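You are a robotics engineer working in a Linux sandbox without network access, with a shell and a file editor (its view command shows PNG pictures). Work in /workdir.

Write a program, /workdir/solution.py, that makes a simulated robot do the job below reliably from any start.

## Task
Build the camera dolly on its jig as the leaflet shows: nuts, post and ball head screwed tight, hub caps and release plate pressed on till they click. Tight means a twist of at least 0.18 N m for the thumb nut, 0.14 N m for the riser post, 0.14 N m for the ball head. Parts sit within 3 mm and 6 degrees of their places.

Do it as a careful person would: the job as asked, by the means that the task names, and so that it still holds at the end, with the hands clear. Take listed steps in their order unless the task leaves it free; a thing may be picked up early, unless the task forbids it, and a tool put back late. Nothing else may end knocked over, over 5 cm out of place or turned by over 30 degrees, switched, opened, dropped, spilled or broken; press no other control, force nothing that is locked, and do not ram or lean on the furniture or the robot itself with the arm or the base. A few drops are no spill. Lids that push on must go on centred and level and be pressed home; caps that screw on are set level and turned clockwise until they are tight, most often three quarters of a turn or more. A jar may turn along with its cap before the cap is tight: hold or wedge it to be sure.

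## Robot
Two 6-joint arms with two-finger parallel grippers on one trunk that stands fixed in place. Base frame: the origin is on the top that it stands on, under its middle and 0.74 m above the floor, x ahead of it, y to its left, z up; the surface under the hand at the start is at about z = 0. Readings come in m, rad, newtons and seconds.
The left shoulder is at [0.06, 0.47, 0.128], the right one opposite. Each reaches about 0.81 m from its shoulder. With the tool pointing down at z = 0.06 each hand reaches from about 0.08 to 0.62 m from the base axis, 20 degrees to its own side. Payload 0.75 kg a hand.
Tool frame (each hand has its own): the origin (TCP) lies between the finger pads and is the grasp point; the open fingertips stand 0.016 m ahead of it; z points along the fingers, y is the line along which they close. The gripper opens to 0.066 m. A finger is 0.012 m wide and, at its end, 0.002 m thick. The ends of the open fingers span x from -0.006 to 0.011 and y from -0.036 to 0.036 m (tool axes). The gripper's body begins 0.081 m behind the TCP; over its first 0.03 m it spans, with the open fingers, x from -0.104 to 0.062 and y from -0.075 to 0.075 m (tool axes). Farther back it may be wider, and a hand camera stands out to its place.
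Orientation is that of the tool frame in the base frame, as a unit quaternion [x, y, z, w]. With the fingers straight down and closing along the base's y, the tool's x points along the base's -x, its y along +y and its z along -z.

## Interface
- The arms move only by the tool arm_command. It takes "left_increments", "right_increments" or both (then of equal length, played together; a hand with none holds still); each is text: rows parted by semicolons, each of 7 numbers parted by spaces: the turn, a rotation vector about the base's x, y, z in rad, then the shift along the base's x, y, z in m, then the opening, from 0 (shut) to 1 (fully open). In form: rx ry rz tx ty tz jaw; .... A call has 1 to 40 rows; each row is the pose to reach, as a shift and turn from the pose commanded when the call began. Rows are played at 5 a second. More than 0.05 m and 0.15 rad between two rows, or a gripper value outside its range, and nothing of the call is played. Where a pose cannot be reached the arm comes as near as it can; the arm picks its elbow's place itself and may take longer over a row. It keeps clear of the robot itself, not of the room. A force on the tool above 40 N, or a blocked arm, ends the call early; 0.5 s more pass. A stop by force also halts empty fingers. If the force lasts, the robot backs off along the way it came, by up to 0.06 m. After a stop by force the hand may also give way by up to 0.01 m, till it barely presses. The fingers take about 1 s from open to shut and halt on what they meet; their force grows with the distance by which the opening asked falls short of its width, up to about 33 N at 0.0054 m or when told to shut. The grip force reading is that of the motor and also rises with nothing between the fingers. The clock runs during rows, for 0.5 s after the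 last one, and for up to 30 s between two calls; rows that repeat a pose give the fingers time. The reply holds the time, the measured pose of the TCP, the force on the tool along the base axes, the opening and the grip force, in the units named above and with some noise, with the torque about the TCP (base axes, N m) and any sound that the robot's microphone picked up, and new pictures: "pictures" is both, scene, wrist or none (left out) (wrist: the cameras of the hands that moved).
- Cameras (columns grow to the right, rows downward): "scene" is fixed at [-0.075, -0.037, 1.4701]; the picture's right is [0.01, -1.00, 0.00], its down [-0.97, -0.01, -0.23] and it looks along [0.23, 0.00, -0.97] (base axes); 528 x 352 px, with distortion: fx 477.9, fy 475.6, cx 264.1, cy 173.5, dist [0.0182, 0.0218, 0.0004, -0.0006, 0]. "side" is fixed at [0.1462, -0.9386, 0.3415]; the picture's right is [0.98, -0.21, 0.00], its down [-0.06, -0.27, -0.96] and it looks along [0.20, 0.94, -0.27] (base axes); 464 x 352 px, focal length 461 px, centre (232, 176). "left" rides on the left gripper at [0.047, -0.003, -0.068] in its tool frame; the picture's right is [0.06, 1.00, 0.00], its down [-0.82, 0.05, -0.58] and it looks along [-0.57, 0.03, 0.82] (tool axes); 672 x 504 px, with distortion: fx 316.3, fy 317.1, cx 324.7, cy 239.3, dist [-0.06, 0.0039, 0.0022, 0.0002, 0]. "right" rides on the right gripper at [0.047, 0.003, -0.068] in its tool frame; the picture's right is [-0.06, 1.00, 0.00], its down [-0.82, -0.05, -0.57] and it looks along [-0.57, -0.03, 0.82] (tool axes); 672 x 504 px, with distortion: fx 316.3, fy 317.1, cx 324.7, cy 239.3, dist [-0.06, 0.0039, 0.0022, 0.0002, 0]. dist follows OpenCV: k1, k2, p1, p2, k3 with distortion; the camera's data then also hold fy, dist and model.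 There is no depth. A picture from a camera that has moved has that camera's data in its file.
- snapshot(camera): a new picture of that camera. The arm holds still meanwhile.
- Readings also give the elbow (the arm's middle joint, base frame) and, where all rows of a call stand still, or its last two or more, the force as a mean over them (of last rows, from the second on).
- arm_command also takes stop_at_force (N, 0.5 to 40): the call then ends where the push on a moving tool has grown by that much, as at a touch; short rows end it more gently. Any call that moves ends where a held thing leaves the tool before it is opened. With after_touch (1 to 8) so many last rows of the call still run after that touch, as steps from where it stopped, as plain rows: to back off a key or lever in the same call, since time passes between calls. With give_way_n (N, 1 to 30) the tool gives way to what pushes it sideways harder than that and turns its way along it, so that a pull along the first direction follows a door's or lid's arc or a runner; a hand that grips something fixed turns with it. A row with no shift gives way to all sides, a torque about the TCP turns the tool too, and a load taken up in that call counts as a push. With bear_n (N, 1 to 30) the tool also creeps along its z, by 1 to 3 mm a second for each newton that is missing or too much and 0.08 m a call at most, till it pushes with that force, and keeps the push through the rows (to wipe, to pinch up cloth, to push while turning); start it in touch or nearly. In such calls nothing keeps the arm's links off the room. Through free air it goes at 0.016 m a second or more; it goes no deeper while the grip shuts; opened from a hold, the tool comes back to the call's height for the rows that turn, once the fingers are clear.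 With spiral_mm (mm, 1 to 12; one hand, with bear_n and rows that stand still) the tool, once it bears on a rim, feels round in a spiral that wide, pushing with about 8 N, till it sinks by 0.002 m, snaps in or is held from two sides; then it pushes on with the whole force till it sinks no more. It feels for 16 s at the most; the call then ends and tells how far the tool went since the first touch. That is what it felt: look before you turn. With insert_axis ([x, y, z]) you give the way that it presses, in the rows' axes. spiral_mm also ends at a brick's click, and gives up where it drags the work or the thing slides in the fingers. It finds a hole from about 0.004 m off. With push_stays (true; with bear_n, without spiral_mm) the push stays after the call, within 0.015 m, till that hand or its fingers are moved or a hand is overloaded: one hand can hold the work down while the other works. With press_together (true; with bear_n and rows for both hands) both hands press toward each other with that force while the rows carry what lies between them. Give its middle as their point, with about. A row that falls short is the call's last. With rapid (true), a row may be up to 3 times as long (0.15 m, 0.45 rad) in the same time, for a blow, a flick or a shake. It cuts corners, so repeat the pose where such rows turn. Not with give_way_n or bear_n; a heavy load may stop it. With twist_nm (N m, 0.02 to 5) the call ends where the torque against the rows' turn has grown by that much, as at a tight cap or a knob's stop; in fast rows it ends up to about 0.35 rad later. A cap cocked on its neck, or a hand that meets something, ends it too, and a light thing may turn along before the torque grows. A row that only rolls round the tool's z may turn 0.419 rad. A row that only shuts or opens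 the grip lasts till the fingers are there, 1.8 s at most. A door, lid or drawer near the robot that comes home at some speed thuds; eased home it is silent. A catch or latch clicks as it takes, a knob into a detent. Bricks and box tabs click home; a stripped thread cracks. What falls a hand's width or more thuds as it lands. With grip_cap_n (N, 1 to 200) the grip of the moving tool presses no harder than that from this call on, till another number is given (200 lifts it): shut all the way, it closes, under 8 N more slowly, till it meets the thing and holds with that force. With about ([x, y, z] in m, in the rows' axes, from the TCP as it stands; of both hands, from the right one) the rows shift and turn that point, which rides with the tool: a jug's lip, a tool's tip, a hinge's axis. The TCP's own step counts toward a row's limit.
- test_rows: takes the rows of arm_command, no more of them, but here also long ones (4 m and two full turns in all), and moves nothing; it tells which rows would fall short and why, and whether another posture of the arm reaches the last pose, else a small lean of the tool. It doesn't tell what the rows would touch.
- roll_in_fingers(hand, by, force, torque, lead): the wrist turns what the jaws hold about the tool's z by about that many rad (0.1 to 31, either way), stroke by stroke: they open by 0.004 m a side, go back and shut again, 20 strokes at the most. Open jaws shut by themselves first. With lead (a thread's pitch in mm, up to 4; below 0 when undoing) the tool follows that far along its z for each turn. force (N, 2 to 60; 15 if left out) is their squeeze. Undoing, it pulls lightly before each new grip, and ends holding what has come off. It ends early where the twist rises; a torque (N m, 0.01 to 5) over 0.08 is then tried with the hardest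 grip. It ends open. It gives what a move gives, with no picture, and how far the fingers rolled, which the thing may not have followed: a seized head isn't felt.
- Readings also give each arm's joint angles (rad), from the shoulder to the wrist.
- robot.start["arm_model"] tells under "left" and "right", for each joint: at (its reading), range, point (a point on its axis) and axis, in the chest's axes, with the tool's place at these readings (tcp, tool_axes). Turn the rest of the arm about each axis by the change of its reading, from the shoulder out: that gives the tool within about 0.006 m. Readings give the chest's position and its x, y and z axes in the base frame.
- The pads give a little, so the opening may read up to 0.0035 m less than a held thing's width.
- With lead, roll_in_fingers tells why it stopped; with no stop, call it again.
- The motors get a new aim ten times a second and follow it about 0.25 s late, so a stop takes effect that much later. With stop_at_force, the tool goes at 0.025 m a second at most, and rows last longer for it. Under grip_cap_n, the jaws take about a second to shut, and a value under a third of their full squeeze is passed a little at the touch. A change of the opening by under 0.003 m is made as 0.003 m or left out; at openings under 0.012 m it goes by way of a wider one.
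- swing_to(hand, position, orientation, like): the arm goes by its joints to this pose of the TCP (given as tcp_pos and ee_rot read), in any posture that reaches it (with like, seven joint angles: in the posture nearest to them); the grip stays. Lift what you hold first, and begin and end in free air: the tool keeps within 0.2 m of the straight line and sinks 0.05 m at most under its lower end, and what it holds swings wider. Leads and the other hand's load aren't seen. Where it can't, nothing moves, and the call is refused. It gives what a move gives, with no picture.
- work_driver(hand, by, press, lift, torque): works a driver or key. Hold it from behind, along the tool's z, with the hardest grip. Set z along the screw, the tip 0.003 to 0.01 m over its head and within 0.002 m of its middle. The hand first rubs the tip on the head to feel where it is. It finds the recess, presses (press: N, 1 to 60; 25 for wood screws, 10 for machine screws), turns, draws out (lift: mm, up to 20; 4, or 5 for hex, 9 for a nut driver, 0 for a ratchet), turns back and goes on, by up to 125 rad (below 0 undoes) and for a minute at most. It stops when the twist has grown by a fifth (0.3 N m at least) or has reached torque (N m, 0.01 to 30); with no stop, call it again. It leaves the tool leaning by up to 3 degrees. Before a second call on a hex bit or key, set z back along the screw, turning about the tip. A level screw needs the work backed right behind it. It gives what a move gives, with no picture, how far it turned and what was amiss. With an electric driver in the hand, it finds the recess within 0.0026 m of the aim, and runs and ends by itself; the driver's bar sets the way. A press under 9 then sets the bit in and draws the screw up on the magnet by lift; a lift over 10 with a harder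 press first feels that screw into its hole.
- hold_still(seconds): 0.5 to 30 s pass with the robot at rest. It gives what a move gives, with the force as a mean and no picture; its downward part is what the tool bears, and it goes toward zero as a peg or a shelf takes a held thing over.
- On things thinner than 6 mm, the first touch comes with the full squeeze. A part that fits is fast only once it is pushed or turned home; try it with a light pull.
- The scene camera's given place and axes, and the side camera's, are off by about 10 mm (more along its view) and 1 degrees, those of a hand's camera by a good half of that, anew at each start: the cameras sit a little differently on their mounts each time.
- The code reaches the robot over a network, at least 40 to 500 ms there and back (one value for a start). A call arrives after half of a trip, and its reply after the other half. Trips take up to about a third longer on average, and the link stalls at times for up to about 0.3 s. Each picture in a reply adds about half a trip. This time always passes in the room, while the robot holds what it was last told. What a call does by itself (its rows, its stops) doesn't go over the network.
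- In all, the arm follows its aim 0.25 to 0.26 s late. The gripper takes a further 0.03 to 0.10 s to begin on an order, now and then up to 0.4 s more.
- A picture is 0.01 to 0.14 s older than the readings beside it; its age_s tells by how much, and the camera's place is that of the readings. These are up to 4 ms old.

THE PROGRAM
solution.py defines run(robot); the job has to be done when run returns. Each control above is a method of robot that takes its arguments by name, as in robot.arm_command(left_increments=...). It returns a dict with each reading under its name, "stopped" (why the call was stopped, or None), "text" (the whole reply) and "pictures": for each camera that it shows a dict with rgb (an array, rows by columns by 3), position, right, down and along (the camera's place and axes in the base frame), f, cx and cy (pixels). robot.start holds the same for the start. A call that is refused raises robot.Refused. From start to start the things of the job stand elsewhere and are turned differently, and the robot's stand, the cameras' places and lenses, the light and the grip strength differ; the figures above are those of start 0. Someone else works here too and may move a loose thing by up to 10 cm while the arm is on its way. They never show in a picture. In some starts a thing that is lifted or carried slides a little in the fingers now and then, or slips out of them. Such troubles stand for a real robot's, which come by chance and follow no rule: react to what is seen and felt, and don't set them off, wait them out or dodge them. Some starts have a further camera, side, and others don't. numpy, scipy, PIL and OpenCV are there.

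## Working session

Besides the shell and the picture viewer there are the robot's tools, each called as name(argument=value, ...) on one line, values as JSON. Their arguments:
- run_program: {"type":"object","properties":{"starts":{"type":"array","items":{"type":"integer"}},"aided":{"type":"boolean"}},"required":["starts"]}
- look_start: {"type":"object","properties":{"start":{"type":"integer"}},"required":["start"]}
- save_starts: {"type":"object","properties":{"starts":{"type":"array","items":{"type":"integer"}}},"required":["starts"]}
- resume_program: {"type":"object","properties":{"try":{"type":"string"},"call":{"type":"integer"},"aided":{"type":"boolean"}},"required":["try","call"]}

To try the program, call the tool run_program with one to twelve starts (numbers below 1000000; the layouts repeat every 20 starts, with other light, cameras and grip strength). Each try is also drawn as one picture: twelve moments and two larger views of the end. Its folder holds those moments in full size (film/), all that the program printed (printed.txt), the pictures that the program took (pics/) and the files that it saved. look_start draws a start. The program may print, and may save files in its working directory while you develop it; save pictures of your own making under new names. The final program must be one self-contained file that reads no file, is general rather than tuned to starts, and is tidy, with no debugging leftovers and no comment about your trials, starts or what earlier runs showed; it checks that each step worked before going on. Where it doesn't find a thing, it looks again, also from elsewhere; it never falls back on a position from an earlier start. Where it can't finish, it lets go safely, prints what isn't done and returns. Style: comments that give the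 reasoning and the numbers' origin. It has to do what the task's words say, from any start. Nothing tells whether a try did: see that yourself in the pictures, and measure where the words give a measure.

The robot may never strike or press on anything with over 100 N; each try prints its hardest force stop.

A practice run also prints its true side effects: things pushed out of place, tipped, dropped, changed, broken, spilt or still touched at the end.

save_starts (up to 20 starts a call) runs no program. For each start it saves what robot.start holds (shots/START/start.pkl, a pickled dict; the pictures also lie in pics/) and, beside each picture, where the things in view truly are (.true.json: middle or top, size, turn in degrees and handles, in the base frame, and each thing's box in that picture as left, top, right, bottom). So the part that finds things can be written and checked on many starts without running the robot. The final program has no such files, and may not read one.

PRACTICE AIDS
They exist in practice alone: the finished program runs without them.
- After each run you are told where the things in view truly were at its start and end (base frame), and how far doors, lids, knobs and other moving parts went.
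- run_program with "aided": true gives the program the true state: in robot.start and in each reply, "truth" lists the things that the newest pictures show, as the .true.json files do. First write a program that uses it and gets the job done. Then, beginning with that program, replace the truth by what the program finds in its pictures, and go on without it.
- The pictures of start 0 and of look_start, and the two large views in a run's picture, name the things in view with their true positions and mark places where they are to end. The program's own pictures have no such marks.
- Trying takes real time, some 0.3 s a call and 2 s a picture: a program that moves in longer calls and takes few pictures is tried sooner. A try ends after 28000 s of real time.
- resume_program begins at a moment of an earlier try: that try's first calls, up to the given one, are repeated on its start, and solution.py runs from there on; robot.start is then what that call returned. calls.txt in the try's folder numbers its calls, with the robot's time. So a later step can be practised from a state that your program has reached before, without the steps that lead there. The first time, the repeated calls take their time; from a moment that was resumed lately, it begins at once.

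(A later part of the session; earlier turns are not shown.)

```bash
cd /workdir/src; cat a_head.py h_plan.py
```

```text
"""Builds the camera dolly on its jig, in the leaflet's order: axles, thumb nuts, wheels, hub
caps, riser post, ball head, release plate.

The arms' readings are millimetres and degrees off, and the parts fit to about a millimetre. So
the grid of the cutting mat serves as a ruler: it tells where each picture from a hand's camera
was taken, and these pictures calibrate the arms. Parts are found by colour and placed by fitting
their edges. A part that lies awkwardly, or near the wrong hand, is set down and taken anew.

Before a part goes on, it and its seat are looked at in one picture. It counts as mounted once it
has clicked, has come tight at the end of its thread, or is seen to be home. After any trouble the
hand is emptied, the seat is looked at afresh, and the part is sought and tried again.
"""
import collections
import contextlib
import itertools

import cv2
import numpy as np
from scipy.spatial import ConvexHull
from scipy.spatial.transform import Rotation

cv2.setNumThreads(1)
MM = 1e-3
DEG = np.pi / 180
EX, EY, EZ = np.eye(3)


# ---------------------------------------------------------------------------------------------
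# Poses (4 x 4 matrices)
# ---------------------------------------------------------------------------------------------

def rot(v):
    """The rotation matrix of a rotation vector."""
    return cv2.Rodrigues(np.array(v, float))[0]


def rotvec(R):
    return Rotation.from_matrix(R).as_rotvec()


def pose(R=np.eye(3), p=(0, 0, 0)):
    T = np.eye(4)
    T[:3, :3], T[:3, 3] = R, p
    return T


def inv(T):
    return pose(T[:3, :3].T, -T[:3, :3].T @ T[:3, 3])


def carry(T, points):
    return np.asarray(points, float) @ T[:3, :3].T + T[:3, 3]


def shifted(T, by):
    return pose(T[:3, :3], T[:3, 3] + by)


def nudged(T, step):
    """T shifted by step[:3] and turned about its own origin by step[3:], in the outer axes."""
    return pose(rot(step[3:]) @ T[:3, :3], T[:3, 3] + step[:3])


def gap(A, B):
    """The step that nudges B onto A."""
    return np.concatenate([A[:3, 3] - B[:3, 3], rotvec(A[:3, :3] @ B[:3, :3].T)])


def norm(v):
    return float(np.sqrt(np.dot(v, v)))


def unit(v):
    return np.asarray(v, float) / (norm(v) + 1e-12)


def angle(a, b):
    return float(np.arccos(np.clip(unit(a) @ unit(b), -1, 1)))


def skew(v):
    return np.array([[0, -v[2], v[1]], [v[2], 0, -v[0]], [-v[1], v[0], 0]])


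def axes(z, y):
    """The rotation with that z axis whose y axis comes nearest to y."""
    z = unit(z)
    y = unit(y - z * (z @ y))
    return np.array([skew(y) @ z, y, z]).T


def turn_onto(a, b):
    """The least rotation that takes direction a to direction b."""
    return rot(unit(skew(a) @ b) * angle(a, b))


DOWN = axes(-EZ, EY)


# ---------------------------------------------------------------------------------------------
# Planning: which hand takes a part how, and where it is set down to be taken anew
# ---------------------------------------------------------------------------------------------

# A way to hold a part where it is. turn is the part's symmetry that the grasp is used with, and
# slack is how far each finger stands off before it closes.
Way = collections.namedtuple('Way', 'cost arm grasp turn tool slack')
# What it costs to get a part onto its seat from some hold, and where it is set down next, if so.
Onward = collections.namedtuple('Onward', 'cost place')
SET_DOWN_COST = 4
HOVER = 45 * MM
SPOTS = [np.array([x, y * s, 0]) * MM for s in (1, -1) for x, y in [(-118, 55), (0, 105)] + [
    (x, y) for x in (-110, -42, 0, 55, 105) for y in (115, 185, 275, 340) if x or y > 200]]


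class Seat:
    """A part's place: its pose on its bearer, how far out from there (mm) the two first meet,
    and how far out it still is when it has slid on and has to be screwed or pressed. part is the
    one that is on it, if any, and spun is how far that has been screwed (rad)."""

    def __init__(self, kind, bearer, T, entry, stop=0.0):
        self.kind, self.bearer, self.on_bearer = kind, bearer, T
        self.entry, self.stop = entry * MM, stop * MM
        self.part, self.spun = None, 0.0

    def occupy(self, part):
        """Notes that a part, or none, is on the seat."""
        if self.part:
            self.part.seat = None
        self.part = part
        if part:
            part.seat = self

    @property
    def T(self):
        return self.bearer.T @ self.on_bearer

    def out(self, by):
        return self.T @ pose(p=EZ * by)

    def turn(self, T):
        """The turn with which a part that is about at T would sit squarely."""
        D, middle = inv(self.T) @ T, self.kind.shape.middle
        if not (self.kind.round or self.kind.torque):
            return min(self.kind.turns, key=lambda turn: norm(gap(turn, D)[3:]))
        R = turn_onto(D[:3, 2], EZ * np.sign(D[2, 2])) @ D[:3, :3]
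        return pose(R, middle - R @ middle)

    def offset(self, T):
        """How far a part's pose is off the seat's axis, out along it, and askew."""
        D = inv(self.T) @ T
        if self.kind.reversible and D[2, 2] < 0:
            D = D @ self.kind.turns[-1]
        return norm(D[:2, 3]), D[2, 3], angle(D[:3, 2], EZ)

    def bears(self, part):
        """Whether a part is some of the way on. None can be too far on, however it looks."""
        off, out, askew = self.offset(part.T)
        return off < 3.5 * MM and -8 * MM < out < self.entry - 1.5 * MM and askew < 12 * DEG

    def rests(self, part):
        """Whether a part lies squarely on the seat, if perhaps not down in it."""
        off, out, askew = self.offset(part.T)
        return off < 2 * MM and out < self.entry + 1.5 * MM and askew < 10 * DEG

    def is_home(self, part):
        """The task allows 3 mm and 6 degrees."""
        off, out, askew = self.offset(part.T)
        return self.bears(part) and max(off, out) < 2.5 * MM and askew < 5.5 * DEG


class Planner(Scene):
    def backed(self, arm, tool, by=HOVER, lean=12 * DEG):
        T = shifted(tool, -tool[:3, 2] * by)
        return arm.leaned(T, lean if arm.solve(T) is not None else 12 * DEG)

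    def strain(self, arm, tool, lean):
        """The tool's pose, leaned if need be, and how awkward it is; None if out of reach."""
        leaned = arm.leaned(tool, lean)
        q = arm.solve(leaned, 0.15)
        if q is None or q[2] < arm.crook + 0.22:
            return None
        margins = np.r_[q - arm.limits[:, 0], arm.limits[:, 1] - q, q[4] - 0.2, q[2] - arm.crook]
        return leaned, (20 * angle(leaned[:3, 2], tool[:3, 2]) + 0.1 * abs(q[5])
                        + 8 * np.sum(np.maximum(0.6 - margins, 0) ** 2))

    def elbow_room(self, arm, grasp, tool, things):
        """The slack that leaves the fingers most room on their way in, and that room."""
        poses = [arm.solve(self.backed(arm, tool, by)) for by in (0, 12 * MM, 27 * MM, HOVER)]
        best = (0, 0)
        for slack in (5 * MM, 3.5 * MM, 2 * MM) if all(q is not None for q in poses) else ():
            room = slack
            for q in poses:
                if room > best[1]:
                    room = self.room(arm.body(q, min(grasp.width + 2 * slack, OPEN)), things,
                                     room, 4 * MM)
            best = max(best, (slack, room), key=lambda b: b[1])
            if room == slack:
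                break
        # Nor may the fingers close on something else, such as a cradle's rails.
        shut = self.room(fingers(tool, grasp.width), things, 3 * MM, 4 * MM) if best[1] else 0
        return best[0], min(best[1], shut + 2 * MM) if shut > 0 else 0

    def way(self, arm, grasp, part, poses, limit=np.inf, seat=None):
        """The best way to hold a part with a grasp at any of the (turn, pose) given, or None."""
        options, best, screw = [], None, seat and part.kind.torque
        for turn, T in poses:
            tool = T @ grasp.T
            tilt = np.arccos(np.clip(-tool[2, 2], -1, 1))
            cost = grasp.cost + (tilt / (35 * DEG)) ** 2 + 6 * tool[2, 1] ** 2
            cost += self.failures[arm, grasp] ** 2      # each failure of a hold counts for more
            if seat and part.kind in (HEADS, PLATES):
                # These jam if the hand has to lean, so two degrees of that are worth a handover.
                cost += 3 * angle(arm.leaned(tool)[:3, 2], tool[:3, 2]) / DEG
            level = abs(tool[2, 1]) < 0.6 or grasp.tip is not None
            if tilt < STEEPEST and level and cost < limit:
                reach = self.strain(arm, tool, (2.5 if screw else 4) * DEG)
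                if reach and screw:     # the first stroke must be long enough to catch the thread
                    roll = arm.roll(arm.solve(reach[0]))
                    reach = (reach[0], reach[1] + 0.5 * (roll + 3)) if roll < 0 else None
                if reach:
                    options.append((cost + reach[1], turn, reach[0]))
        # The grasps for mounting from above are made to pass close over the bearer.
        skimmed = seat.bearer.shape if seat and seat.T[2, 2] > 0.7 else None
        things = [(shape, T) for shape, T in self.obstacles(arm, part, other_arm=False)
                  if shape is not skimmed] if options else []
        for cost, turn, tool in sorted(options, key=lambda option: option[0]):
            if cost < limit:
                slack, room = self.elbow_room(arm, grasp, tool, things)
                cost += (5 - room / MM) ** 2 / 3
                if room > 0.3 * MM and cost < limit:
                    best, limit = Way(cost, arm, grasp, turn, tool, slack), cost
        return best

    def way_at(self, arm, grasp, part, T, limit=np.inf, setting_down=False):
        poses = [(turn, T @ turn) for turn in part.kind.turns]
        if setting_down and grasp.tip is not None:
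            poses = [(turn, rested(part.shape, T @ grasp.tip)) for turn, T in poses]
        return self.way(arm, grasp, part, poses, limit)

    def way_on(self, arm, grasp, part, seat):
        poses = [(turn, seat.T @ turn) for turn in part.kind.turns]
        return self.way(arm, grasp, part, poses, seat=seat) if grasp.mounts else None

    def plan_in_place(self, seat, arms):
        """Like plan, for taking hold anew of the part that is on a seat (and so on its axis)."""
        part = seat.part
        part.T = seat.out(np.clip(seat.offset(part.T)[1], 0, seat.entry)) @ seat.turn(part.T)
        poses = [(turn, part.T @ turn) for turn in part.kind.turns]
        ways = [self.way(arm, grasp, part, poses, seat=seat)
                for arm in arms for grasp in part.kind.grasps if grasp.mounts]
        way = min(filter(None, ways), default=None, key=lambda way: way.cost)
        return way and (part, way, None)

    def places(self, part, rests):
        """Poses on free spots of the mat in which a part can be set down."""
        things = self.obstacles(self.arms[0], part, other_arm=False)
        places = [rested(part.shape, pose(R, spot - R @ part.shape.middle))
                  for spot in SPOTS if all(norm(spot - p) > 0.04 for p in self.avoided)
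                  for up in rests for R in part.kind.lying(up, 8)]
        return [part.kind.levelled(T) for T in places
                if np.all(np.abs(carry(T, part.shape.corners)[:, :2]) < MAT_HALF - 5 * MM)
                and self.room([(part.shape, T)], things, 12 * MM, 13 * MM) >= 12 * MM]

    def via_set_down(self, part, onward, rests, holds):
        """What each of the holds costs if the part is set down and then goes on as in onward."""
        places = []
        for T in self.places(part, rests):
            cost = np.inf
            for (arm, grasp), rest in sorted(onward.items(), key=lambda item: item[1].cost):
                way = self.way_at(arm, grasp, part, T, cost - rest.cost)
                cost = way.cost + rest.cost if way else cost
            # The middle of the mat is where a part that falls is least likely to be lost.
            places.append(Onward(cost + SET_DOWN_COST + 2 * norm(T[:2, 3]), T))
        found = {}
        for cost, T in sorted(places, key=lambda place: place.cost):
            for arm, grasp in holds if cost < np.inf else ():
                limit = found[arm, grasp].cost - 0.5 if (arm, grasp) in found else np.inf
                way = self.way_at(arm, grasp, part, T, limit - cost, True)
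                if way:
                    found[arm, grasp] = Onward(cost + way.cost, T)
        return found

    def plan(self, seat, parts, arms):
        """The part to take for a seat, the way to take it, and where to set it down, if at all;
        or None."""
        kind = seat.kind
        holds = list(itertools.product(self.arms, kind.grasps))
        picks, plans = {}, []
        for part in parts:
            part.T = kind.levelled(part.T)
            ways = [self.way_at(*hold, part, part.T) for hold in holds]
            picks[part] = {(way.arm, way.grasp): way for way in ways if way}
        for set_downs in range(3):
            for part in parts:
                ways = [self.way_on(*hold, part, seat) for hold in holds if hold[0] in arms]
                onward = {(way.arm, way.grasp): Onward(way.cost, None) for way in ways if way}
                if set_downs == 2:
                    onward = self.via_set_down(part, onward, kind.rests[:1], holds)
                if set_downs:
                    onward = self.via_set_down(part, onward, kind.rests if set_downs == 2
                                               else kind.rests[:1], picks[part])
                # A part beside the jig goes first, before others are mounted over it.
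                urge = 3 * (abs(part.middle[1]) < 0.11)
                plans += [(way.cost + onward[hold].cost - urge,
                           set_downs, part, way, onward[hold].place)
                          for hold, way in picks[part].items() if hold in onward]
            best = min(plans, key=lambda plan: plan[0], default=None)
            if best and best[0] < (9, 30, np.inf)[set_downs]:
                trace('plan', kind.name, best[1], '%.1f' % best[0], best[3].arm.name, 'pick %.1f slack %.1f tilt %.0f' % (best[3].cost, best[3].slack * 1e3, angle(best[3].tool[:3, 2], -EZ) / DEG), best[2].middle * 1e3, None if best[4] is None else best[4][:3, 3] * 1e3)
                return best[2:]
        return None
```

```bash
cd /workdir/src; sed -n 1,330p i_build.py
```

```text
# ---------------------------------------------------------------------------------------------
# Taking parts up and setting them down
# ---------------------------------------------------------------------------------------------

# N. The firm grip slips on a round part before it can overtighten it, and the light one lets a
# wheel swivel into line with its pin.
FULL_GRIP, FIRM_GRIP, LIGHT_GRIP = 200, 20, 12
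TOUCH = 22      # N; friction alone changes the force that is read by up to 20 N


def bettered(best, others, margin, least):
    """A fit to a part seen close up, or the best of the others that score clearly higher. A pose
    that shows little of it (edge on, say) can score well on a piece of it, so a fair fit yields
    only to one that covers about as many pixels of the part's colour."""
    cover = 0.9 * best.cover - 100 if best.score > FOUND else -np.inf
    return max((f for f in others if f.score > max(best.score + margin, least) and f.cover > cover),
               key=lambda f: f.score, default=best)


class Handler(Planner):
    def forget(self, part):
        self.parts.remove(part)
        self.last_seen[part.kind] = part.middle
        if part.seat:
            part.seat.occupy(None)

    def lose(self, part):
        self.forget(part)
        raise Trouble(f'the {part.kind.name} is not where it was')

    def holds(self, arm):
        """The pads give by up to 3.5 mm."""
        return -4.5 * MM < arm.width - arm.grasp.width < 2 * MM

    def look_in_hand(self, view):
        """A part between the pads may slide along them and swing about them, but hardly move
        otherwise. One view tells depth poorly, so it is taken to have stayed put unless it fits
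        clearly better elsewhere. Returns if it was made out."""
        arm, part, R = view.arm, view.arm.held, view.tool[:3, :3]
        part.T, pad = view.tool @ arm.grip, carry(view.tool, PAD)
        L = np.block([[R, -skew(part.T[:3, 3] - pad) @ R], [0 * R, R]])
        stayed, slid = (L * np.r_[np.multiply(shift, MM), np.multiply(turn, DEG)] for shift, turn in
                        (([0.4, 0.4, 0.4], [0.7, 1.5, 1]), ([2, 0.5, 2], [1, 3, 1.5])))
        best = self.sight(part, part.T, [view], stayed @ stayed.T)
        others = [self.sight(part, part.T, [view], slid @ slid.T, 6 * slid @ slid.T)]
        if best.score < 0.55:
            sunk = [shifted(part.T, -EZ * by * MM) for by in range(6, 31, 6)]
            others += [self.sight(part, T, [view], slid @ slid.T) for T in sunk
                       if part.shape.distance(carry(inv(T), pad)) < 5 * MM]
        best = bettered(best, others, 0.08, 0.5)
        if best.score < 0.5:
            swings = [rot(R[:, 1] * a * DEG) for a in range(-90, 91, 15) if a]
            best = bettered(best, (self.sight(part, pose(S, pad - S @ pad) @ part.T, [view],
                                              4 * slid @ slid.T) for S in swings), 0.12, 0.55)
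        part.T = best.T if best.score > FOUND else part.T
        arm.grip = inv(view.tool) @ part.T
        trace('   grip', gap(arm.grip @ arm.grasp.T, np.eye(4)) * 1e3)
        if norm(gap(arm.grip @ arm.grasp.T, np.eye(4))[3:]) > 20 * DEG:
            self.rename_hold(arm)
        return self.holds(arm) and best.score > FOUND

    def rename_hold(self, arm):
        """Notes the grasp that is most like the hold on a part that has swung in the fingers."""
        kind = arm.held.kind
        grip, grasp = min(
            ((arm.grip @ turn, grasp) for turn in kind.turns for grasp in kind.grasps
             if abs(grasp.width - arm.grasp.width) < MM),
            key=lambda hold: norm(gap(hold[0] @ hold[1].T, np.eye(4)) * [10, 10, 10, 1, 1, 1]))
        if grasp is not arm.grasp:
            arm.grip, arm.grasp, arm.held.T = grip, grasp, arm.tool() @ grip
            raise Trouble(f'the {kind.name} has swung round in the fingers')

    def look_at_seat(self, seat, views):
        """Places a seat by what bears it, from the deck up. Each mounted part is fitted anew
        from its own seat, level and home, so that errors don't pile up from look to look."""
        bearer = seat.bearer
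        if bearer is self.deck:
            return self.track_deck(views)
        below = bearer.seat
        self.look_at_seat(below, views)
        # A push on a pin slews the deck in its jig, and a view from beside a wheel shows little
        # of the deck. So a wheel is sought further afield, and believed if it seems too far on.
        slewed = spread(2.5, 0, 0, 2.5) if bearer.kind is WHEELS else None
        found = self.sight(bearer, below.T @ below.turn(bearer.T), views,
                           spread(1, 0.05, 0.05, 1.5), slewed)
        if found.score > FOUND:
            self.move(bearer, shifted(found.T, -below.T[:3, 2] * max(below.offset(found.T)[1], 0)))

    def look_on_seat(self, seat, views, least=FOUND):
        """Finds how the part on a seat sits. One view tells depth poorly, so the part is taken
        to be on the seat's axis unless it fits clearly better off it. Returns if it was found."""
        part, R = seat.part, seat.T[:3, :3]
        self.look_at_seat(seat, views)
        L = np.kron(np.eye(2), R) * np.r_[np.array([0.5, 0.5, 2]) * MM, np.array([1, 1, 3]) * DEG]
        best = max((self.sight(part, seat.out(out) @ seat.turn(part.T), views, L @ L.T)
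                    for out in (0, np.clip(seat.offset(part.T)[1], 3 * MM, seat.entry))),
                   key=lambda f: f.score)
        if best.score < 0.62:
            cov = spread(1.5, 1.5, 1.5, 3)
            free = self.sight(part, part.T, views, cov, 4 * cov)
            best = free if free.score > best.score + 0.1 else best
        if best.score > least:
            part.T = best.T
        trace('on seat', part.kind.name, '%.2f' % best.score, np.array(seat.offset(part.T)) * [1e3, 1e3, 1 / DEG])
        return best.score > least

    def grab(self, part, way):
        """Looks at a part from close by and, unless it lies otherwise than the way was planned
        for, closes the fingers on it."""
        arm, grasp, seat = way.arm, way.grasp, part.seat
        self.park(self.other(arm))
        self.failures[arm, grasp] += 1      # until it has turned out otherwise
        arm.jaw = min(grasp.width + 2 * way.slack, OPEN)
        self.travel(arm, self.backed(arm, way.tool), picture=True)
        view = self.picture(arm)
        if not (self.look_on_seat(seat, [view]) if seat else self.track_lying(part, view)):
            self.lose(part)
        if seat and not seat.bears(part):
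            seat.occupy(None)
        tool = arm.leaned(part.T @ way.turn @ grasp.T, 4 * DEG)
        change = gap(tool, way.tool)
        if norm(change[:3]) > 8 * MM or norm(change[3:]) > 10 * DEG:
            self.failures[arm, grasp] -= 1
            return False
        arm.slide((self.backed(arm, tool, 18 * MM), 10 * MM), (tool, 5 * MM))
        arm.settle(tool, 1.6 * MM, (1.2 if part.kind in (CAPS, PLATES) else 1.8) * MM)
        arm.set_jaw(0, grip_cap_n=FULL_GRIP)
        trace('  grabbed w %.1f of %.1f' % (arm.width * 1e3, grasp.width * 1e3), gap(arm.tool(), tool) * 1e3, arm.force)
        # The fingers centre the part between them; otherwise it stays where it was seen.
        off = (tool[:3, 3] - arm.tool()[:3, 3]) @ tool[:3, :3] * [1, 0, 1]
        arm.held, arm.grasp, arm.grip = part, grasp, shifted(inv(tool) @ part.T @ way.turn, off)
        if not self.holds(arm):
            self.let_go(arm)
            self.lose(part)
        self.failures[arm, grasp] -= 1
        return True

    def lift(self, arm):
        """Lifts a part straight up or, if something hangs over it, first out from under that."""
        part, things, tool = arm.held, self.obstacles(arm, arm.held), arm.tool()
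        movers = [(part.shape, part.T), *fingers(tool, arm.width)]

        def ease(shift):
            stages = [shift * k / 4 for k in (1, 2, 3, 4)]
            stages += [shift + EZ * up for up in np.arange(6, 60, 6) * MM]
            return np.mean([min(3 * MM, 3 * room) for room in (
                self.room([(shape, shifted(T, by)) for shape, T in movers], things, 2 * MM)
                for by in stages)]) - norm(shift[:2]) / 300

        shifts = [EZ * 28 * MM]
        if ease(shifts[0]) < 2.8 * MM:
            shifts += [spin @ np.array([aside, 0, up]) * MM for spin in SPINS[::2]
                       for aside, up in ((12, 20), (25, 12), (45, 10))]
        arm.slide((arm.leaned(shifted(tool, max(shifts, key=ease))), 7 * MM))

    def back_off(self, arm):
        """Draws the empty fingers back and returns a view of where they were."""
        arm.slide((self.backed(arm, arm.tool(), 12 * MM, 0), 6 * MM),
                  (self.backed(arm, arm.tool()), 12 * MM), picture=True)
        return self.picture(arm)

    def let_go(self, arm):
        slack, _ = self.elbow_room(arm, arm.grasp, arm.tool(),
                                   self.obstacles(arm, arm.held, other_arm=False))
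        arm.held, width = None, max(arm.width, arm.grasp.width)
        arm.set_jaw(width + 2 * max(slack, 3 * MM), grip_cap_n=FULL_GRIP)
        return self.back_off(arm)

    def set_down(self, arm, place):
        part, grasp = arm.held, arm.grasp
        self.avoided.append(place[:3, 3] * [1, 1, 0])   # until it has turned out to be free
        way = self.way_at(arm, grasp, part, place, setting_down=True)
        if way is None:
            raise Trouble(f'the {part.kind.name} cannot be set down there')
        self.travel(arm, arm.leaned(shifted(way.tool, EZ * HOVER)), picture=True)
        view = self.picture(arm)
        made_out = self.look_in_hand(view)
        around = place[:3, 3] * [1, 1, 0] + EZ * MAT_Z + np.concatenate(
            [rod((d, 0)) for d in (20, 40, 60)])
        around = around[(ground(around, -3 * MM) > 0)
                        & in_sight(view, around, [(part.shape, part.T)])]
        x, y = view.project(around).astype(int).T
        # If spot after spot seems taken, what shows there is the part in hand.
        if (made_out and len(self.avoided) < 4
                and (~greenish(cv2.medianBlur(view.rgb, 15))[y, x]).sum() > 8):
            raise Trouble('something lies where a part was to be set down')
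        place = place @ way.turn
        tipped = place if grasp.tip is None else rested(part.shape, place @ grasp.tip)
        tool = arm.leaned(tipped @ inv(arm.grip), 4 * DEG)
        # The motors' friction turns round before the guarded part of the way, lest it stop that.
        arm.slide((arm.leaned(shifted(tool, EZ * 30 * MM)), 10 * MM))
        try:    # A part that hangs lower than it seemed to touches early, which ends the move.
            arm.slide((arm.leaned(shifted(tool, EZ * 10 * MM)), 10 * MM),
                      (shifted(tool, -EZ * 1.5 * MM), 3 * MM), stop_at_force=TOUCH)
        except Trouble:
            if made_out and gap(arm.tool(), tool)[2] > 25 * MM:
                raise
        trace('  down', gap(arm.tool(), tool) * 1e3, arm.force)
        self.avoided.pop()
        view = self.let_go(arm)
        part.T = place
        if not self.track_lying(part, view):
            self.lose(part)

    def fetch(self, seat, arms):
        """Gets a part for a seat into a hand that can put it on, and returns that arm. A part
        that is on the seat already is held where it is."""
        kind, part = seat.kind, None
        for _ in range(8):
            if self.missing(kind) and (kind in self.last_seen or not self.loose(kind)):
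                self.search(kind, self.last_seen.pop(kind, None))
            seat.occupy(seat.part or next(filter(seat.bears, self.loose(kind)), None))
            parts = [seat.part] if seat.part else [part] if part else self.loose(kind)
            plan = self.plan_in_place(seat, arms) if seat.part else self.plan(seat, parts, arms)
            if plan is None:    # a fresh look may show them otherwise, or show the real part
                for part in [] if seat.part else parts:
                    self.forget(part)
                    self.doubted.append(part.middle)
                raise Trouble(f'there is no way to take the {kind.name} to its place')
            part, way, place = plan
            if self.grab(part, way):
                if not part.seat:
                    self.lift(way.arm)
                if place is None:
                    return way.arm
                self.set_down(way.arm, place)
        raise Trouble(f'no {kind.name} could be got ready')

    def empty_hand(self, arm):
        """Lets go of a part where it is borne already, and otherwise sets it down on the mat: in
        one of the ways that it rests or, failing these, as it is held."""
        part = arm.held
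        arm.set_jaw(0, grip_cap_n=FULL_GRIP)
        if arm.width < 3 * MM and not part.seat:
            arm.held = None
            self.forget(part)
        elif part.seat or abs(rested(part.shape, part.T)[2, 3] - part.T[2, 3]) < 4 * MM:
            self.let_go(arm)
        else:
            for rests in (part.kind.rests, [part.T[2, :3]]):
                ways = [(self.way_at(arm, arm.grasp, part, T, setting_down=True), T)
                        for T in self.places(part, rests)]
                costs = [(way.cost + 4 * norm(T[:2, 3] * [3, 1]), T) for way, T in ways if way]
                if costs:       # well inside the mat's edges, in case it topples
                    return self.set_down(arm, min(costs, key=lambda cost: cost[0])[1])
            raise Trouble(f'there is nowhere to set the {part.kind.name} down')


# ---------------------------------------------------------------------------------------------
# Putting parts on
# ---------------------------------------------------------------------------------------------

ROLL_END = 2.95         # the wrist rolls 3.05 rad each way
QUICK_ROLL = 0.41       # the most that a row may roll
HARDEST_PUSH = 38       # N, just short of the robot's own stop


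class Builder(Handler):
    @property
    def clicked(self):
        return any(arm.clicked for arm in self.arms)

    def tool_for(self, arm, seat, turn, out, lean):
        """The tool's pose that has the part in hand so far out from its seat."""
        tool = seat.out(out) @ turn @ inv(arm.grip)
        return arm.leaned(tool, lean, carry(inv(tool), seat.out(out)[:3, 3]))

    def stir(self, arm, seat, tool, radius):
        """Circles and twists the part about where the tool's pose given would have it."""
        R, lead, legs = seat.T[:3, :3], carry(tool, arm.grip[:3, 3]), []
        for k in range(1, 17):
            a, size = k * np.pi / 4, min(k / 3, 1, (16 - k) / 4)
            twist = rot(R[:, 2] * 3 * DEG * size * np.sin(1.5 * a))
            round_about = R @ [np.cos(a), np.sin(a), 0] * radius * size
            legs.append((pose(twist, lead - twist @ lead + round_about) @ tool, 12 * MM))
        arm.slide(*legs)

    def slide_on(self, arm, seat, turn):
        """Slides the part in hand on, a few millimetres at a time so that it bears only lightly
        if it catches, and stirs it where it does. Returns if it went as far as it should."""
        part, axis, aside, caught = arm.held, seat.T[:3, 2], np.zeros(3), 0

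        def tool_at(out):
            return shifted(self.tool_for(arm, seat, turn, out, 4.5 * DEG), aside)

        goal = out = seat.offset(part.T)[1]
        while (out > seat.stop + 1.5 * MM or goal > seat.stop - 1.5 * MM) and not self.clicked:
            goal = out - 6.5 * MM if part.seat and not caught else min(out, seat.entry) - 4.5 * MM
            goal = max(goal, seat.stop - 3 * MM)
            if caught > 2:
                return False
            if caught:
                drift = 0 if part.seat else arm.drift(part.T[:3, 3], -axis) * (out - goal)
                self.stir(arm, seat, shifted(tool_at(goal), -drift), (0.2 + 1.2 * caught) * MM)
            else:
                near = seat.entry + 4 * MM
                lead_in = [(tool_at(near), 5 * MM)] if out > near else []
                arm.slide(*lead_in, (tool_at(goal), 3 * MM))
            off, out, _ = seat.offset(part.T)
            trace('  pushed' if not caught else '  stirred', 'to %.1f' % (goal * 1e3), carry(inv(seat.T), (part.T @ inv(turn))[:3, 3]) * 1e3, '%.1f' % (seat.offset(part.T)[2] / DEG), arm.force)
            if off > 5.5 * MM:      # it has glanced off
                return False
            caught = caught + 1 if out > goal + 2.5 * MM else 0
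            if out < seat.entry - 2 * MM:
                # Once it is on, the part itself tells where the axis is, if only up to its play.
                seat.occupy(part)
                aside = 0.6 * ((part.T @ inv(turn))[:3, 3] - seat.out(out)[:3, 3])
        seat.occupy(part)
        return True

    def draw_off(self, arm, seat):
        """Takes the part in hand clear of its seat, if it is on it or against it."""
        off, out, _ = seat.offset(arm.held.T)
        if off < 20 * MM and -8 * MM < out < seat.entry + 5 * MM:
            away = seat.T[:3, 2] * (seat.entry + 8 * MM - out)
            arm.slide((arm.leaned(shifted(arm.tool(), away), 2 * DEG), 5 * MM),
                      grip_cap_n=FULL_GRIP)
        seat.occupy(None)
        seat.spun = 0

    def insert(self, arm, seat):
        """Lines the part in hand up with its seat, as both are seen, and slides it on."""
        part = arm.held
        grip = LIGHT_GRIP if part.kind is WHEELS else FULL_GRIP
        if part.seat and (seat.spun or self.slide_on(arm, seat, seat.turn(part.T))):
            return
        way = self.way_on(arm, arm.grasp, part, seat)
        if way is None:
```

```bash
cd /workdir/src; sed -n 330,648p i_build.py
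```

```text
        if way is None:
            raise Trouble(f'the {part.kind.name} cannot be brought to its place')
        for _ in range(3):
            self.draw_off(arm, seat)
            self.travel(arm, self.tool_for(arm, seat, way.turn, seat.entry + 14 * MM, 12 * DEG),
                        picture=True)
            view = self.picture(arm)
            if not self.look_in_hand(view):
                raise Trouble(f'the {part.kind.name} in the fingers cannot be made out')
            self.look_at_seat(seat, [view])
            if grip != FULL_GRIP:
                arm.expect(arm.play([arm.aim], grip_cap_n=grip))
            if self.slide_on(arm, seat, way.turn):
                return
        self.draw_off(arm, seat)
        self.failures[arm, arm.grasp] += 1
        raise Trouble(f'the {part.kind.name} does not go on')

    # -- screwing -----------------------------------------------------------------------------

    def regrip(self, arm, seat):
        """Opens the fingers, rolls them back as far as the part's shape lets, and shuts them
        about the stud's axis again."""
        part, arm.held = arm.held, None
        square, axis = not part.kind.round, seat.T[:3, 2]
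        out = max(seat.stop - part.kind.lead * seat.spun / 2 / np.pi, 0)
        part.T = seat.out(out) @ seat.turn(part.T)
        back = arm.roll(arm.q) + ROLL_END
        back = back // (np.pi / 2) * np.pi / 2 if square else back
        R = turn_onto(arm.tool()[:3, 2], -axis) @ arm.tool()[:3, :3]
        # The fingers hold it a little nearer to its foot while it is still high on the thread,
        # which leaves them room for error both ways.
        at = seat.out(out / 2 + arm.grasp.T[2, 3])[:3, 3]
        tool, tolerance = arm.leaned(pose(rot(axis * back) @ R, at), 4.5 * DEG), 1.6 * MM + out / 3
        wide = OPEN if square else arm.grasp.width + 12 * MM
        arm.set_jaw(wide)
        # Swept round where they are, the fingers would catch on an axle or on a part's corners.
        above = pose(R, at + axis * (18 if square else 5) * MM)
        arm.slide((arm.leaned(above, 5.5 * DEG), 4 * MM))
        trace('   above', gap(arm.tool(), above)[:3] * 1e3)
        arm.expect(arm.roll_to(arm.roll(arm.q) - back, QUICK_ROLL))
        arm.slide((tool, 4 * MM))
        for _ in range(3):
            arm.settle(tool, 1.8 * MM, tolerance)
            trace('   regrip', gap(arm.tool(), tool) * 1e3, arm.force, 'bend %.2f' % (arm.q[2] - arm.crook))
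            arm.set_jaw(0, grip_cap_n=FIRM_GRIP)
            trace('   w %.1f' % (arm.width * 1e3), gap(arm.tool(), tool)[:3] * 1e3, arm.force, '%.2f' % arm.twist)
            # The square clamp's two widths differ by 3.3 mm.
            if (abs(arm.width - arm.grasp.width) < (6.5 if square else 4.5) * MM
                    and abs(gap(tool, arm.tool())[:3] @ axis) < tolerance + 1.5 * MM):
                arm.held, arm.grip = part, inv(arm.tool()) @ part.T
                return
            arm.set_jaw(wide)
        self.back_off(arm)
        raise Trouble(f'the {part.kind.name} cannot be gripped on its stud')

    def bear_down(self, arm, seat, grip):
        """A light push keeps the deck down in its jig and lets the hand follow the thread."""
        arm.expect(arm.play([arm.aim_to_push(-7 * seat.T[:3, 2])], grip_cap_n=grip))

    def short_of_square(self, arm):
        """Whether the ball head, whose clamp the pads lie flat on, has a few degrees to go to
        stand square with the deck."""
        x, y, _ = arm.tool()[:3, 1] @ self.deck.T[:3, :3]
        trace('   square %.1f' % ((np.arctan2(y, x) / DEG + 45) % 90 - 45))
        return 2 * DEG < np.arctan2(y, x) % (np.pi / 2) < 9 * DEG

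    def tighten(self, arm, seat, step, friction):
        """Turns on by steps until the torque is beyond the one asked by well over the noise
        (0.03 N m a reading) of its last two or its last four readings. Returns if it got there
        before the fingers began to roll off the part."""
        if arm.roll(arm.q) > ROLL_END - 13 * step:
            self.regrip(arm, seat)
        self.bear_down(arm, seat, FULL_GRIP)
        start, width, twists, asked = arm.roll(arm.q), arm.width, [0, 0, 0], seat.kind.torque
        while len(twists) < 15 and arm.width > width - 1.5 * MM:
            arm.expect(arm.roll_to(arm.roll(arm.aim) + step, step))
            twists.append(arm.twist - friction)
            trace('   tighten %.3f lag %.3f twist %.2f' % (arm.roll(arm.q), arm.roll(arm.aim - arm.q), arm.twist))
            tight = np.mean(twists[-2:]) > 1.45 * asked or np.mean(twists[-4:]) > 1.3 * asked
            if tight and not (seat.kind is HEADS and self.short_of_square(arm)):
                return True
        seat.spun += arm.roll(arm.q) - start
        if np.mean(twists[-4:]) > 1.2 * asked:      # a weak grip slips at about this torque
            return True
        self.regrip(arm, seat)
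        return False

    def screw(self, arm, seat):
        """Turns the part down in strokes until it is snug, and tightens it. Returns if that took
        about as many turns as the thread has."""
        kind, idle_twists = seat.kind, [0.04]       # the wrist's own friction, as it usually is
        whole = 2 * np.pi * seat.stop / kind.lead
        # Once a part is snug, its torque rises by about 0.5 N m a rad. A stop on torque acts a
        # quarter of a second late, so the last tenth of the thread is turned slowly.
        slow, step = (0.14, 0.07) if kind is NUTS else (0.1, 0.05)
        # Strokes that the part evidently didn't follow (it is seen to 1.5 mm) don't count.
        sunk = seat.stop - seat.offset(arm.held.T)[1] + 1.5 * MM
        seat.spun = np.clip(2 * np.pi * sunk / kind.lead, 0, seat.spun)
        most = max(seat.spun, whole) + 3 * np.pi
        for _ in range(16):
            if seat.spun > most:
                break
            if arm.roll(arm.q) > ROLL_END - 0.4:
                self.regrip(arm, seat)
            self.bear_down(arm, seat, FIRM_GRIP)
            start, free = arm.roll(arm.q), 0.91 * whole - seat.spun
            if free > 0.4:
                stop = arm.roll_to(min(start + free, ROLL_END), QUICK_ROLL, twist_nm=0.14)
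            else:
                stop = arm.roll_to(ROLL_END, slow, twist_nm=0.1)
            seat.spun += arm.roll(arm.q) - start
            trace('  stroke %.2f to %.2f twist %.2f spun %.1f' % (start, arm.roll(arm.q), arm.twist, seat.spun), bool(stop), arm.force, 'w %.1f' % (arm.width * 1e3), 'out %.1f' % (seat.offset(arm.held.T)[1] * 1e3))
            if not stop:
                idle_twists.append(arm.twist)
            elif 'torque' not in stop:
                arm.expect(stop)
            elif self.tighten(arm, seat, step, np.clip(np.median(idle_twists), 0.04, 0.1)):
                return seat.spun > 0.85 * whole
        raise Trouble(f'the {kind.name} does not get tight')

    # -- pressing -----------------------------------------------------------------------------

    def play_together(self, aims):
        """Takes each arm to its aim, in one call. Returns if that was stopped."""
        first, *others = aims
        rows = {name: text for arm, aim in aims.items()
                for name, text in arm.rows([(arm.aim + aim) / 2, aim, aim]).items()}
        first.call('arm_command', **rows, pictures='none')
        for arm in others:
            arm.take(first.reply)
        return any([arm.arrive(aim) for arm, aim in aims.items()])

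    def press(self, directions):
        """Has each arm push its way, harder and harder, until there is a click. The last push
        runs into the robot's own stop, which lets a little more force through for a moment."""
        starts = {arm: arm.tool() for arm in directions}
        forces = dict.fromkeys(directions, 12.0)
        for left in range(9, 0, -1):
            if self.clicked or any(norm(gap(arm.tool(), T)[:3]) > 10 * MM
                                   for arm, T in starts.items()):
                break
            stop = self.play_together({arm: arm.aim_to_push(way * forces[arm])
                                       for arm, way in directions.items()})
            for arm in directions:
                trace('   press', arm.name, '%.0f' % forces[arm], gap(arm.tool(), starts[arm]) * 1e3, arm.force, self.clicked, 'w %.1f' % (arm.width * 1e3))
                forces[arm] += 12 if left == 2 else min(7, HARDEST_PUSH - norm(arm.force))
            if stop:
                break
        self.play_together({arm: arm.aim_for(arm.q, 0) for arm in directions})

    def press_cap(self, arm, seat):
        """The push that a cap takes would slide the mat, so the other hand pushes back, with a
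        fingertip each side of the far wheel's hub."""
        brace, outward, axle = self.other(arm), seat.T[:3, 2], seat.bearer.seat.bearer
        # The axle may have been pushed along since it was seen; the wheels' faces keep their span.
        face = seat.T[:3, 3] + unit(axle.middle - seat.T[:3, 3]) * 2 * (PIN_ROOT + HUB_WIDTH)
        R = axes(unit(outward - 1.2 * EZ), np.cross(outward, EZ))
        R = R if R[2, 0] > 0 else R @ rot(EZ * np.pi)
        tool = pose(R, face - R @ np.array([9, 0, 16]) * MM)
        brace.jaw = 26 * MM
        self.travel(brace, shifted(tool, -outward * 25 * MM))
        try:
            brace.slide((shifted(tool, outward * 2 * MM), 5 * MM))
            trace('  braced', gap(brace.tool(), tool) * 1e3, brace.force)
            self.press({arm: -outward, brace: outward})
        finally:
            brace.slide((shifted(tool, -outward * 25 * MM), 8 * MM))

    def press_plate(self, arm, part):
        """Gripping fingers would land on the clamp's stops, so the plate is pressed from above,
        with a fingertip each side of its screw."""
        top, tip = carry(part.T, EZ * 9 * MM), np.array([3, 0, 16]) * MM

        def effort(tool):
            q = arm.solve(tool, 0.2)
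            return np.inf if q is None else np.abs(q - arm.q).max()

        tool = min((arm.leaned(pose(R, top - R @ tip), 4 * DEG, tip) for R in SPINS @ DOWN),
                   key=effort)
        arm.jaw = 18 * MM
        arm.slide((arm.leaned(shifted(tool, EZ * 14 * MM)), 6 * MM),
                  (shifted(tool, -EZ * 3 * MM), 4 * MM))
        trace('  on plate', gap(arm.tool(), tool) * 1e3, arm.force, self.clicked)
        self.press({arm: -EZ})
        self.back_off(arm)

    # -- the job ------------------------------------------------------------------------------

    def inspect(self, seat, view, good):
        """Checks how a part sits. Two more views are taken before it is given up."""
        part = seat.part
        if self.look_on_seat(seat, [view]) and good(part):
            return
        if not self.look_on_seat(seat, [view, *self.look_round(part.middle, 0.15)]):
            self.lose(part)
        if not good(part):
            seat.occupy(part if seat.bears(part) else None)
            raise Trouble(f'the {part.kind.name} is not home')

    def review(self, seat):
        """Looks afresh at a seat, and at whether a part that has gone missing is on it."""
        kind, views = seat.kind, self.look_round(seat.out(seat.entry / 2)[:3, 3], 0.16)
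        if not views:
            return
        if seat.part:
            if self.look_on_seat(seat, views) and not seat.bears(seat.part):
                seat.occupy(None)
        elif self.missing(kind):
            part = Part(kind, seat.out(seat.stop))
            self.parts.append(part)
            seat.occupy(part)
            if not (self.look_on_seat(seat, views, 0.55) and seat.bears(part)):
                self.parts.remove(part)
                seat.occupy(None)
        else:
            self.look_at_seat(seat, views)

    def put_on(self, seat, arms):
        """Marks the part as mounted if it has clicked, has come tight at the end of its thread,
        or is seen to be home."""
        kind, arm = seat.kind, self.fetch(seat, arms)
        part = arm.held
        self.insert(arm, seat)
        if kind.torque:
            part.mounted = self.screw(arm, seat)
        elif kind is CAPS and not self.clicked:
            self.press_cap(arm, seat)
        view = self.let_go(arm)
        if kind is PLATES and not self.clicked:
            self.inspect(seat, view, seat.rests)
            self.press_plate(arm, part)
        if kind in (CAPS, PLATES) and not self.clicked:
            raise Trouble(f'the {kind.name} did not click')
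        if not (part.mounted or self.clicked):
            self.inspect(seat, view, seat.is_home)
        part.mounted = True

    def mount(self, seat, arms):
        """Puts a part on a seat and makes it fast, starting anew after trouble. Returns it."""
        kind, attempts, doubt = seat.kind, 12, False
        self.avoided.clear()
        self.doubted.clear()
        for arm in self.arms:
            arm.clicked = False
        while True:
            holder = next((arm for arm in self.arms if arm.held), None)
            if holder and (self.clicked or seat.bears(holder.held)):
                seat.occupy(holder.held)
            part = seat.part
            if part and not holder and (part.mounted or self.clicked and kind in (CAPS, PLATES)):
                part.T = seat.T @ seat.turn(part.T) if kind is HEADS else seat.T
                part.mounted = True
                return part
            if attempts < -2 * bool(holder):
                raise Trouble(f'the {kind.name} could not be put on')
            try:
                if holder:
                    self.empty_hand(holder)
                elif doubt:
                    doubt = False
                    self.review(seat)
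                else:
                    doubt = True
                    self.put_on(seat, arms)
            except Trouble as trouble:
                print(f'{kind.name}: {trouble}')
                trace('TROUBLE', trouble)
                attempts -= 1

    def build(self):
        """The leaflet's steps. The far seats come first, as fewer parts can be got to them."""
        deck, ends, across = self.deck, (STUD_X, -STUD_X), rot(EZ * 90 * DEG)
        axles = [self.mount(Seat(AXLES, deck, pose(across, [x, 0, CHANNEL_Z]), 27.5), self.arms)
                 for x in ends]
        for x in ends:
            self.mount(Seat(NUTS, deck, pose(p=[x, 0, CHANNEL_Z + 16 * MM]), 11.5, 6.5), self.arms)
        wheels = []
        for axle, arm in itertools.product(axles, self.arms):
            outward = EX * arm.side
            T = pose(axes(outward, EY), outward * PIN_ROOT + EZ * (PIN_Z - CHANNEL_Z))
            wheels.append((self.mount(Seat(WHEELS, axle, T, 32.3), [arm]), arm))
        for wheel, arm in wheels:
            self.mount(Seat(CAPS, wheel, pose(p=EZ * HUB_WIDTH), 10, 3), [arm])
        post = self.mount(Seat(POSTS, deck, pose(p=EZ * DECK_Z), 8.5, 4.8), self.arms)
        # The leaflet shows the clamp lying across the deck. The head comes tight 1 to 10 degrees
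        # short of three whole turns, so it is set on a little clockwise of that.
        ahead = rot(-EZ * 3 * DEG) @ across
        head = self.mount(Seat(HEADS, post, pose(ahead, EZ * 36 * MM), 8, 4.8), self.arms)
        self.mount(Seat(PLATES, head, pose(p=EZ * 52.5 * MM), 5.5, 4.5), self.arms)

    def withdraw(self):
        """Leaves both hands open and clear of the work."""
        for arm in self.arms:
            try:
                if arm.held and not arm.held.seat:      # no spot was found to set it down
                    self.park(arm)
                    drop = gap(rested(arm.held.shape, arm.held.T), arm.held.T)[:3]
                    with contextlib.suppress(Trouble):      # a touch ends the move early
                        arm.slide((shifted(arm.tool(), drop), 5 * MM), stop_at_force=TOUCH)
                if arm.held:
                    self.let_go(arm)
                arm.jaw = OPEN
                self.park(arm)
            except Trouble as trouble:
                print(trouble)


def run(robot):
    builder = Builder(robot)
    try:
        builder.survey()
        builder.build()
    except Trouble as trouble:
        missing = collections.Counter(COUNTS) - collections.Counter(
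            part.kind for part in builder.parts if part.mounted)
        print(f'Stopped, as {trouble}. Not mounted:',
              ', '.join(f'{count} x {kind.name}' for kind, count in missing.items()))
    builder.withdraw()
```

```bash
cd /workdir/runs/027_start79; ls | head; cat printed.txt | head -30; wc -l calls.txt; sed -n 490,585p calls.txt | cut -c1-200; cat ../../dev/cs.py; cat ../../dev/ur.py
```

```text
calls.txt
film
film.png
pics
printed.txt
solution.py
532 calls.txt
490 1002.1 s arm_command
491 1002.9 s arm_command
492 1003.7 s arm_command
493 1004.5 s arm_command
494 1005.9 s arm_command
495 1006.7 s swing_to
496 1008.7 s arm_command
497 1013.8 s arm_command
498 1022.5 s arm_command
499 1025.8 s arm_command
500 1027.2 s swing_to
501 1029.2 s arm_command
502 1030.2 s arm_command
503 1031.7 s arm_command
504 1032.5 s swing_to
505 1034.1 s arm_command
506 1043.3 s arm_command
507 1044.5 s arm_command
508 1045.3 s swing_to
509 1047.5 s arm_command
510 1049.0 s arm_command
511 1051.2 s arm_command
512 1055.7 s arm_command
513 1061.8 s arm_command
514 1062.8 s swing_to
515 1064.8 s arm_command
516 1066.2 s arm_command
517 1067.9 s arm_command
518 1072.0 s arm_command
519 1073.7 s swing_to
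520 1075.5 s arm_command
521 1076.9 s arm_command
522 1079.1 s arm_command
523 1080.8 s swing_to
524 1083.7 s arm_command
525 1084.9 s arm_command
526 1086.1 s arm_command
527 1087.3 s arm_command
528 1088.5 s arm_command
529 1089.8 s arm_command
530 1090.6 s swing_to
531 1092.6 s arm_command
532 1096.4 s arm_command
"""cs.py RUN a b [scale]: contact sheet of a run's saved pictures numbered a..b"""
import cv2,glob,sys,numpy as np
run,a,b=sys.argv[1],int(sys.argv[2]),int(sys.argv[3]); k=float(sys.argv[4]) if len(sys.argv)>4 else 0.5
fs=[f for f in sorted(glob.glob('/workdir/runs/%s/pics/*.png'%run)) if a<=int(f.split('/')[-1].split('_')[0])<=b]
ims=[cv2.resize((255*(cv2.imread(f)/255.)**0.7).astype(np.uint8),(int(672*k),int(504*k)),interpolation=cv2.INTER_AREA) for f in fs]
for im,f in zip(ims,fs): cv2.putText(im,f.split('/')[-1][:-4],(5,20),0,0.6,(0,255,255),2)
n=max(1,int(2/k+0.01))
while len(ims)%n: ims.append(0*ims[0])
cv2.imwrite('/workdir/v/a.png',np.vstack([np.hstack(ims[i:i+n]) for i in range(0,len(ims),n)]))
"""views of an unaided run, from its saved pictures, calibrated as the program did"""
from lib import *
import lib,json,sys
def pic(f):
    p=json.load(open(f[:-3]+'json')); p['rgb']=cv2.imread(f)[...,::-1].copy(); return p
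def unaided(run,upto=9999):
    n=int(run.split('start')[1]); st=pickle.load(open('/workdir/shots/%d/start.pkl'%(n%20),'rb'))
    d='/workdir/runs/%s/pics/'%run; fs=[f for f in sorted(glob.glob(d+'*.png')) if f.endswith(('left.png','right.png'))]
    for h in ('left','right'):
        f=[f for f in fs if f.endswith(h+'.png')][0]; st['pictures'][h]=pic(f)
    s=Dev(Fake(st)); V={}
    for f in fs:
        k,h=f[len(d):-4].split('_'); k=int(k)
        if k>upto: break
        a=s.arms[h=='right']; p=pic(f)
        C=pose(axes(np.array(p['along']),np.array(p['down'])),p['position'])
        q=a.unchain(C@inv(a.nominal_camera))
        a.q,a.fresh=q,p; V[k]=s.picture(a); V[k].n=k
    return s,V
```

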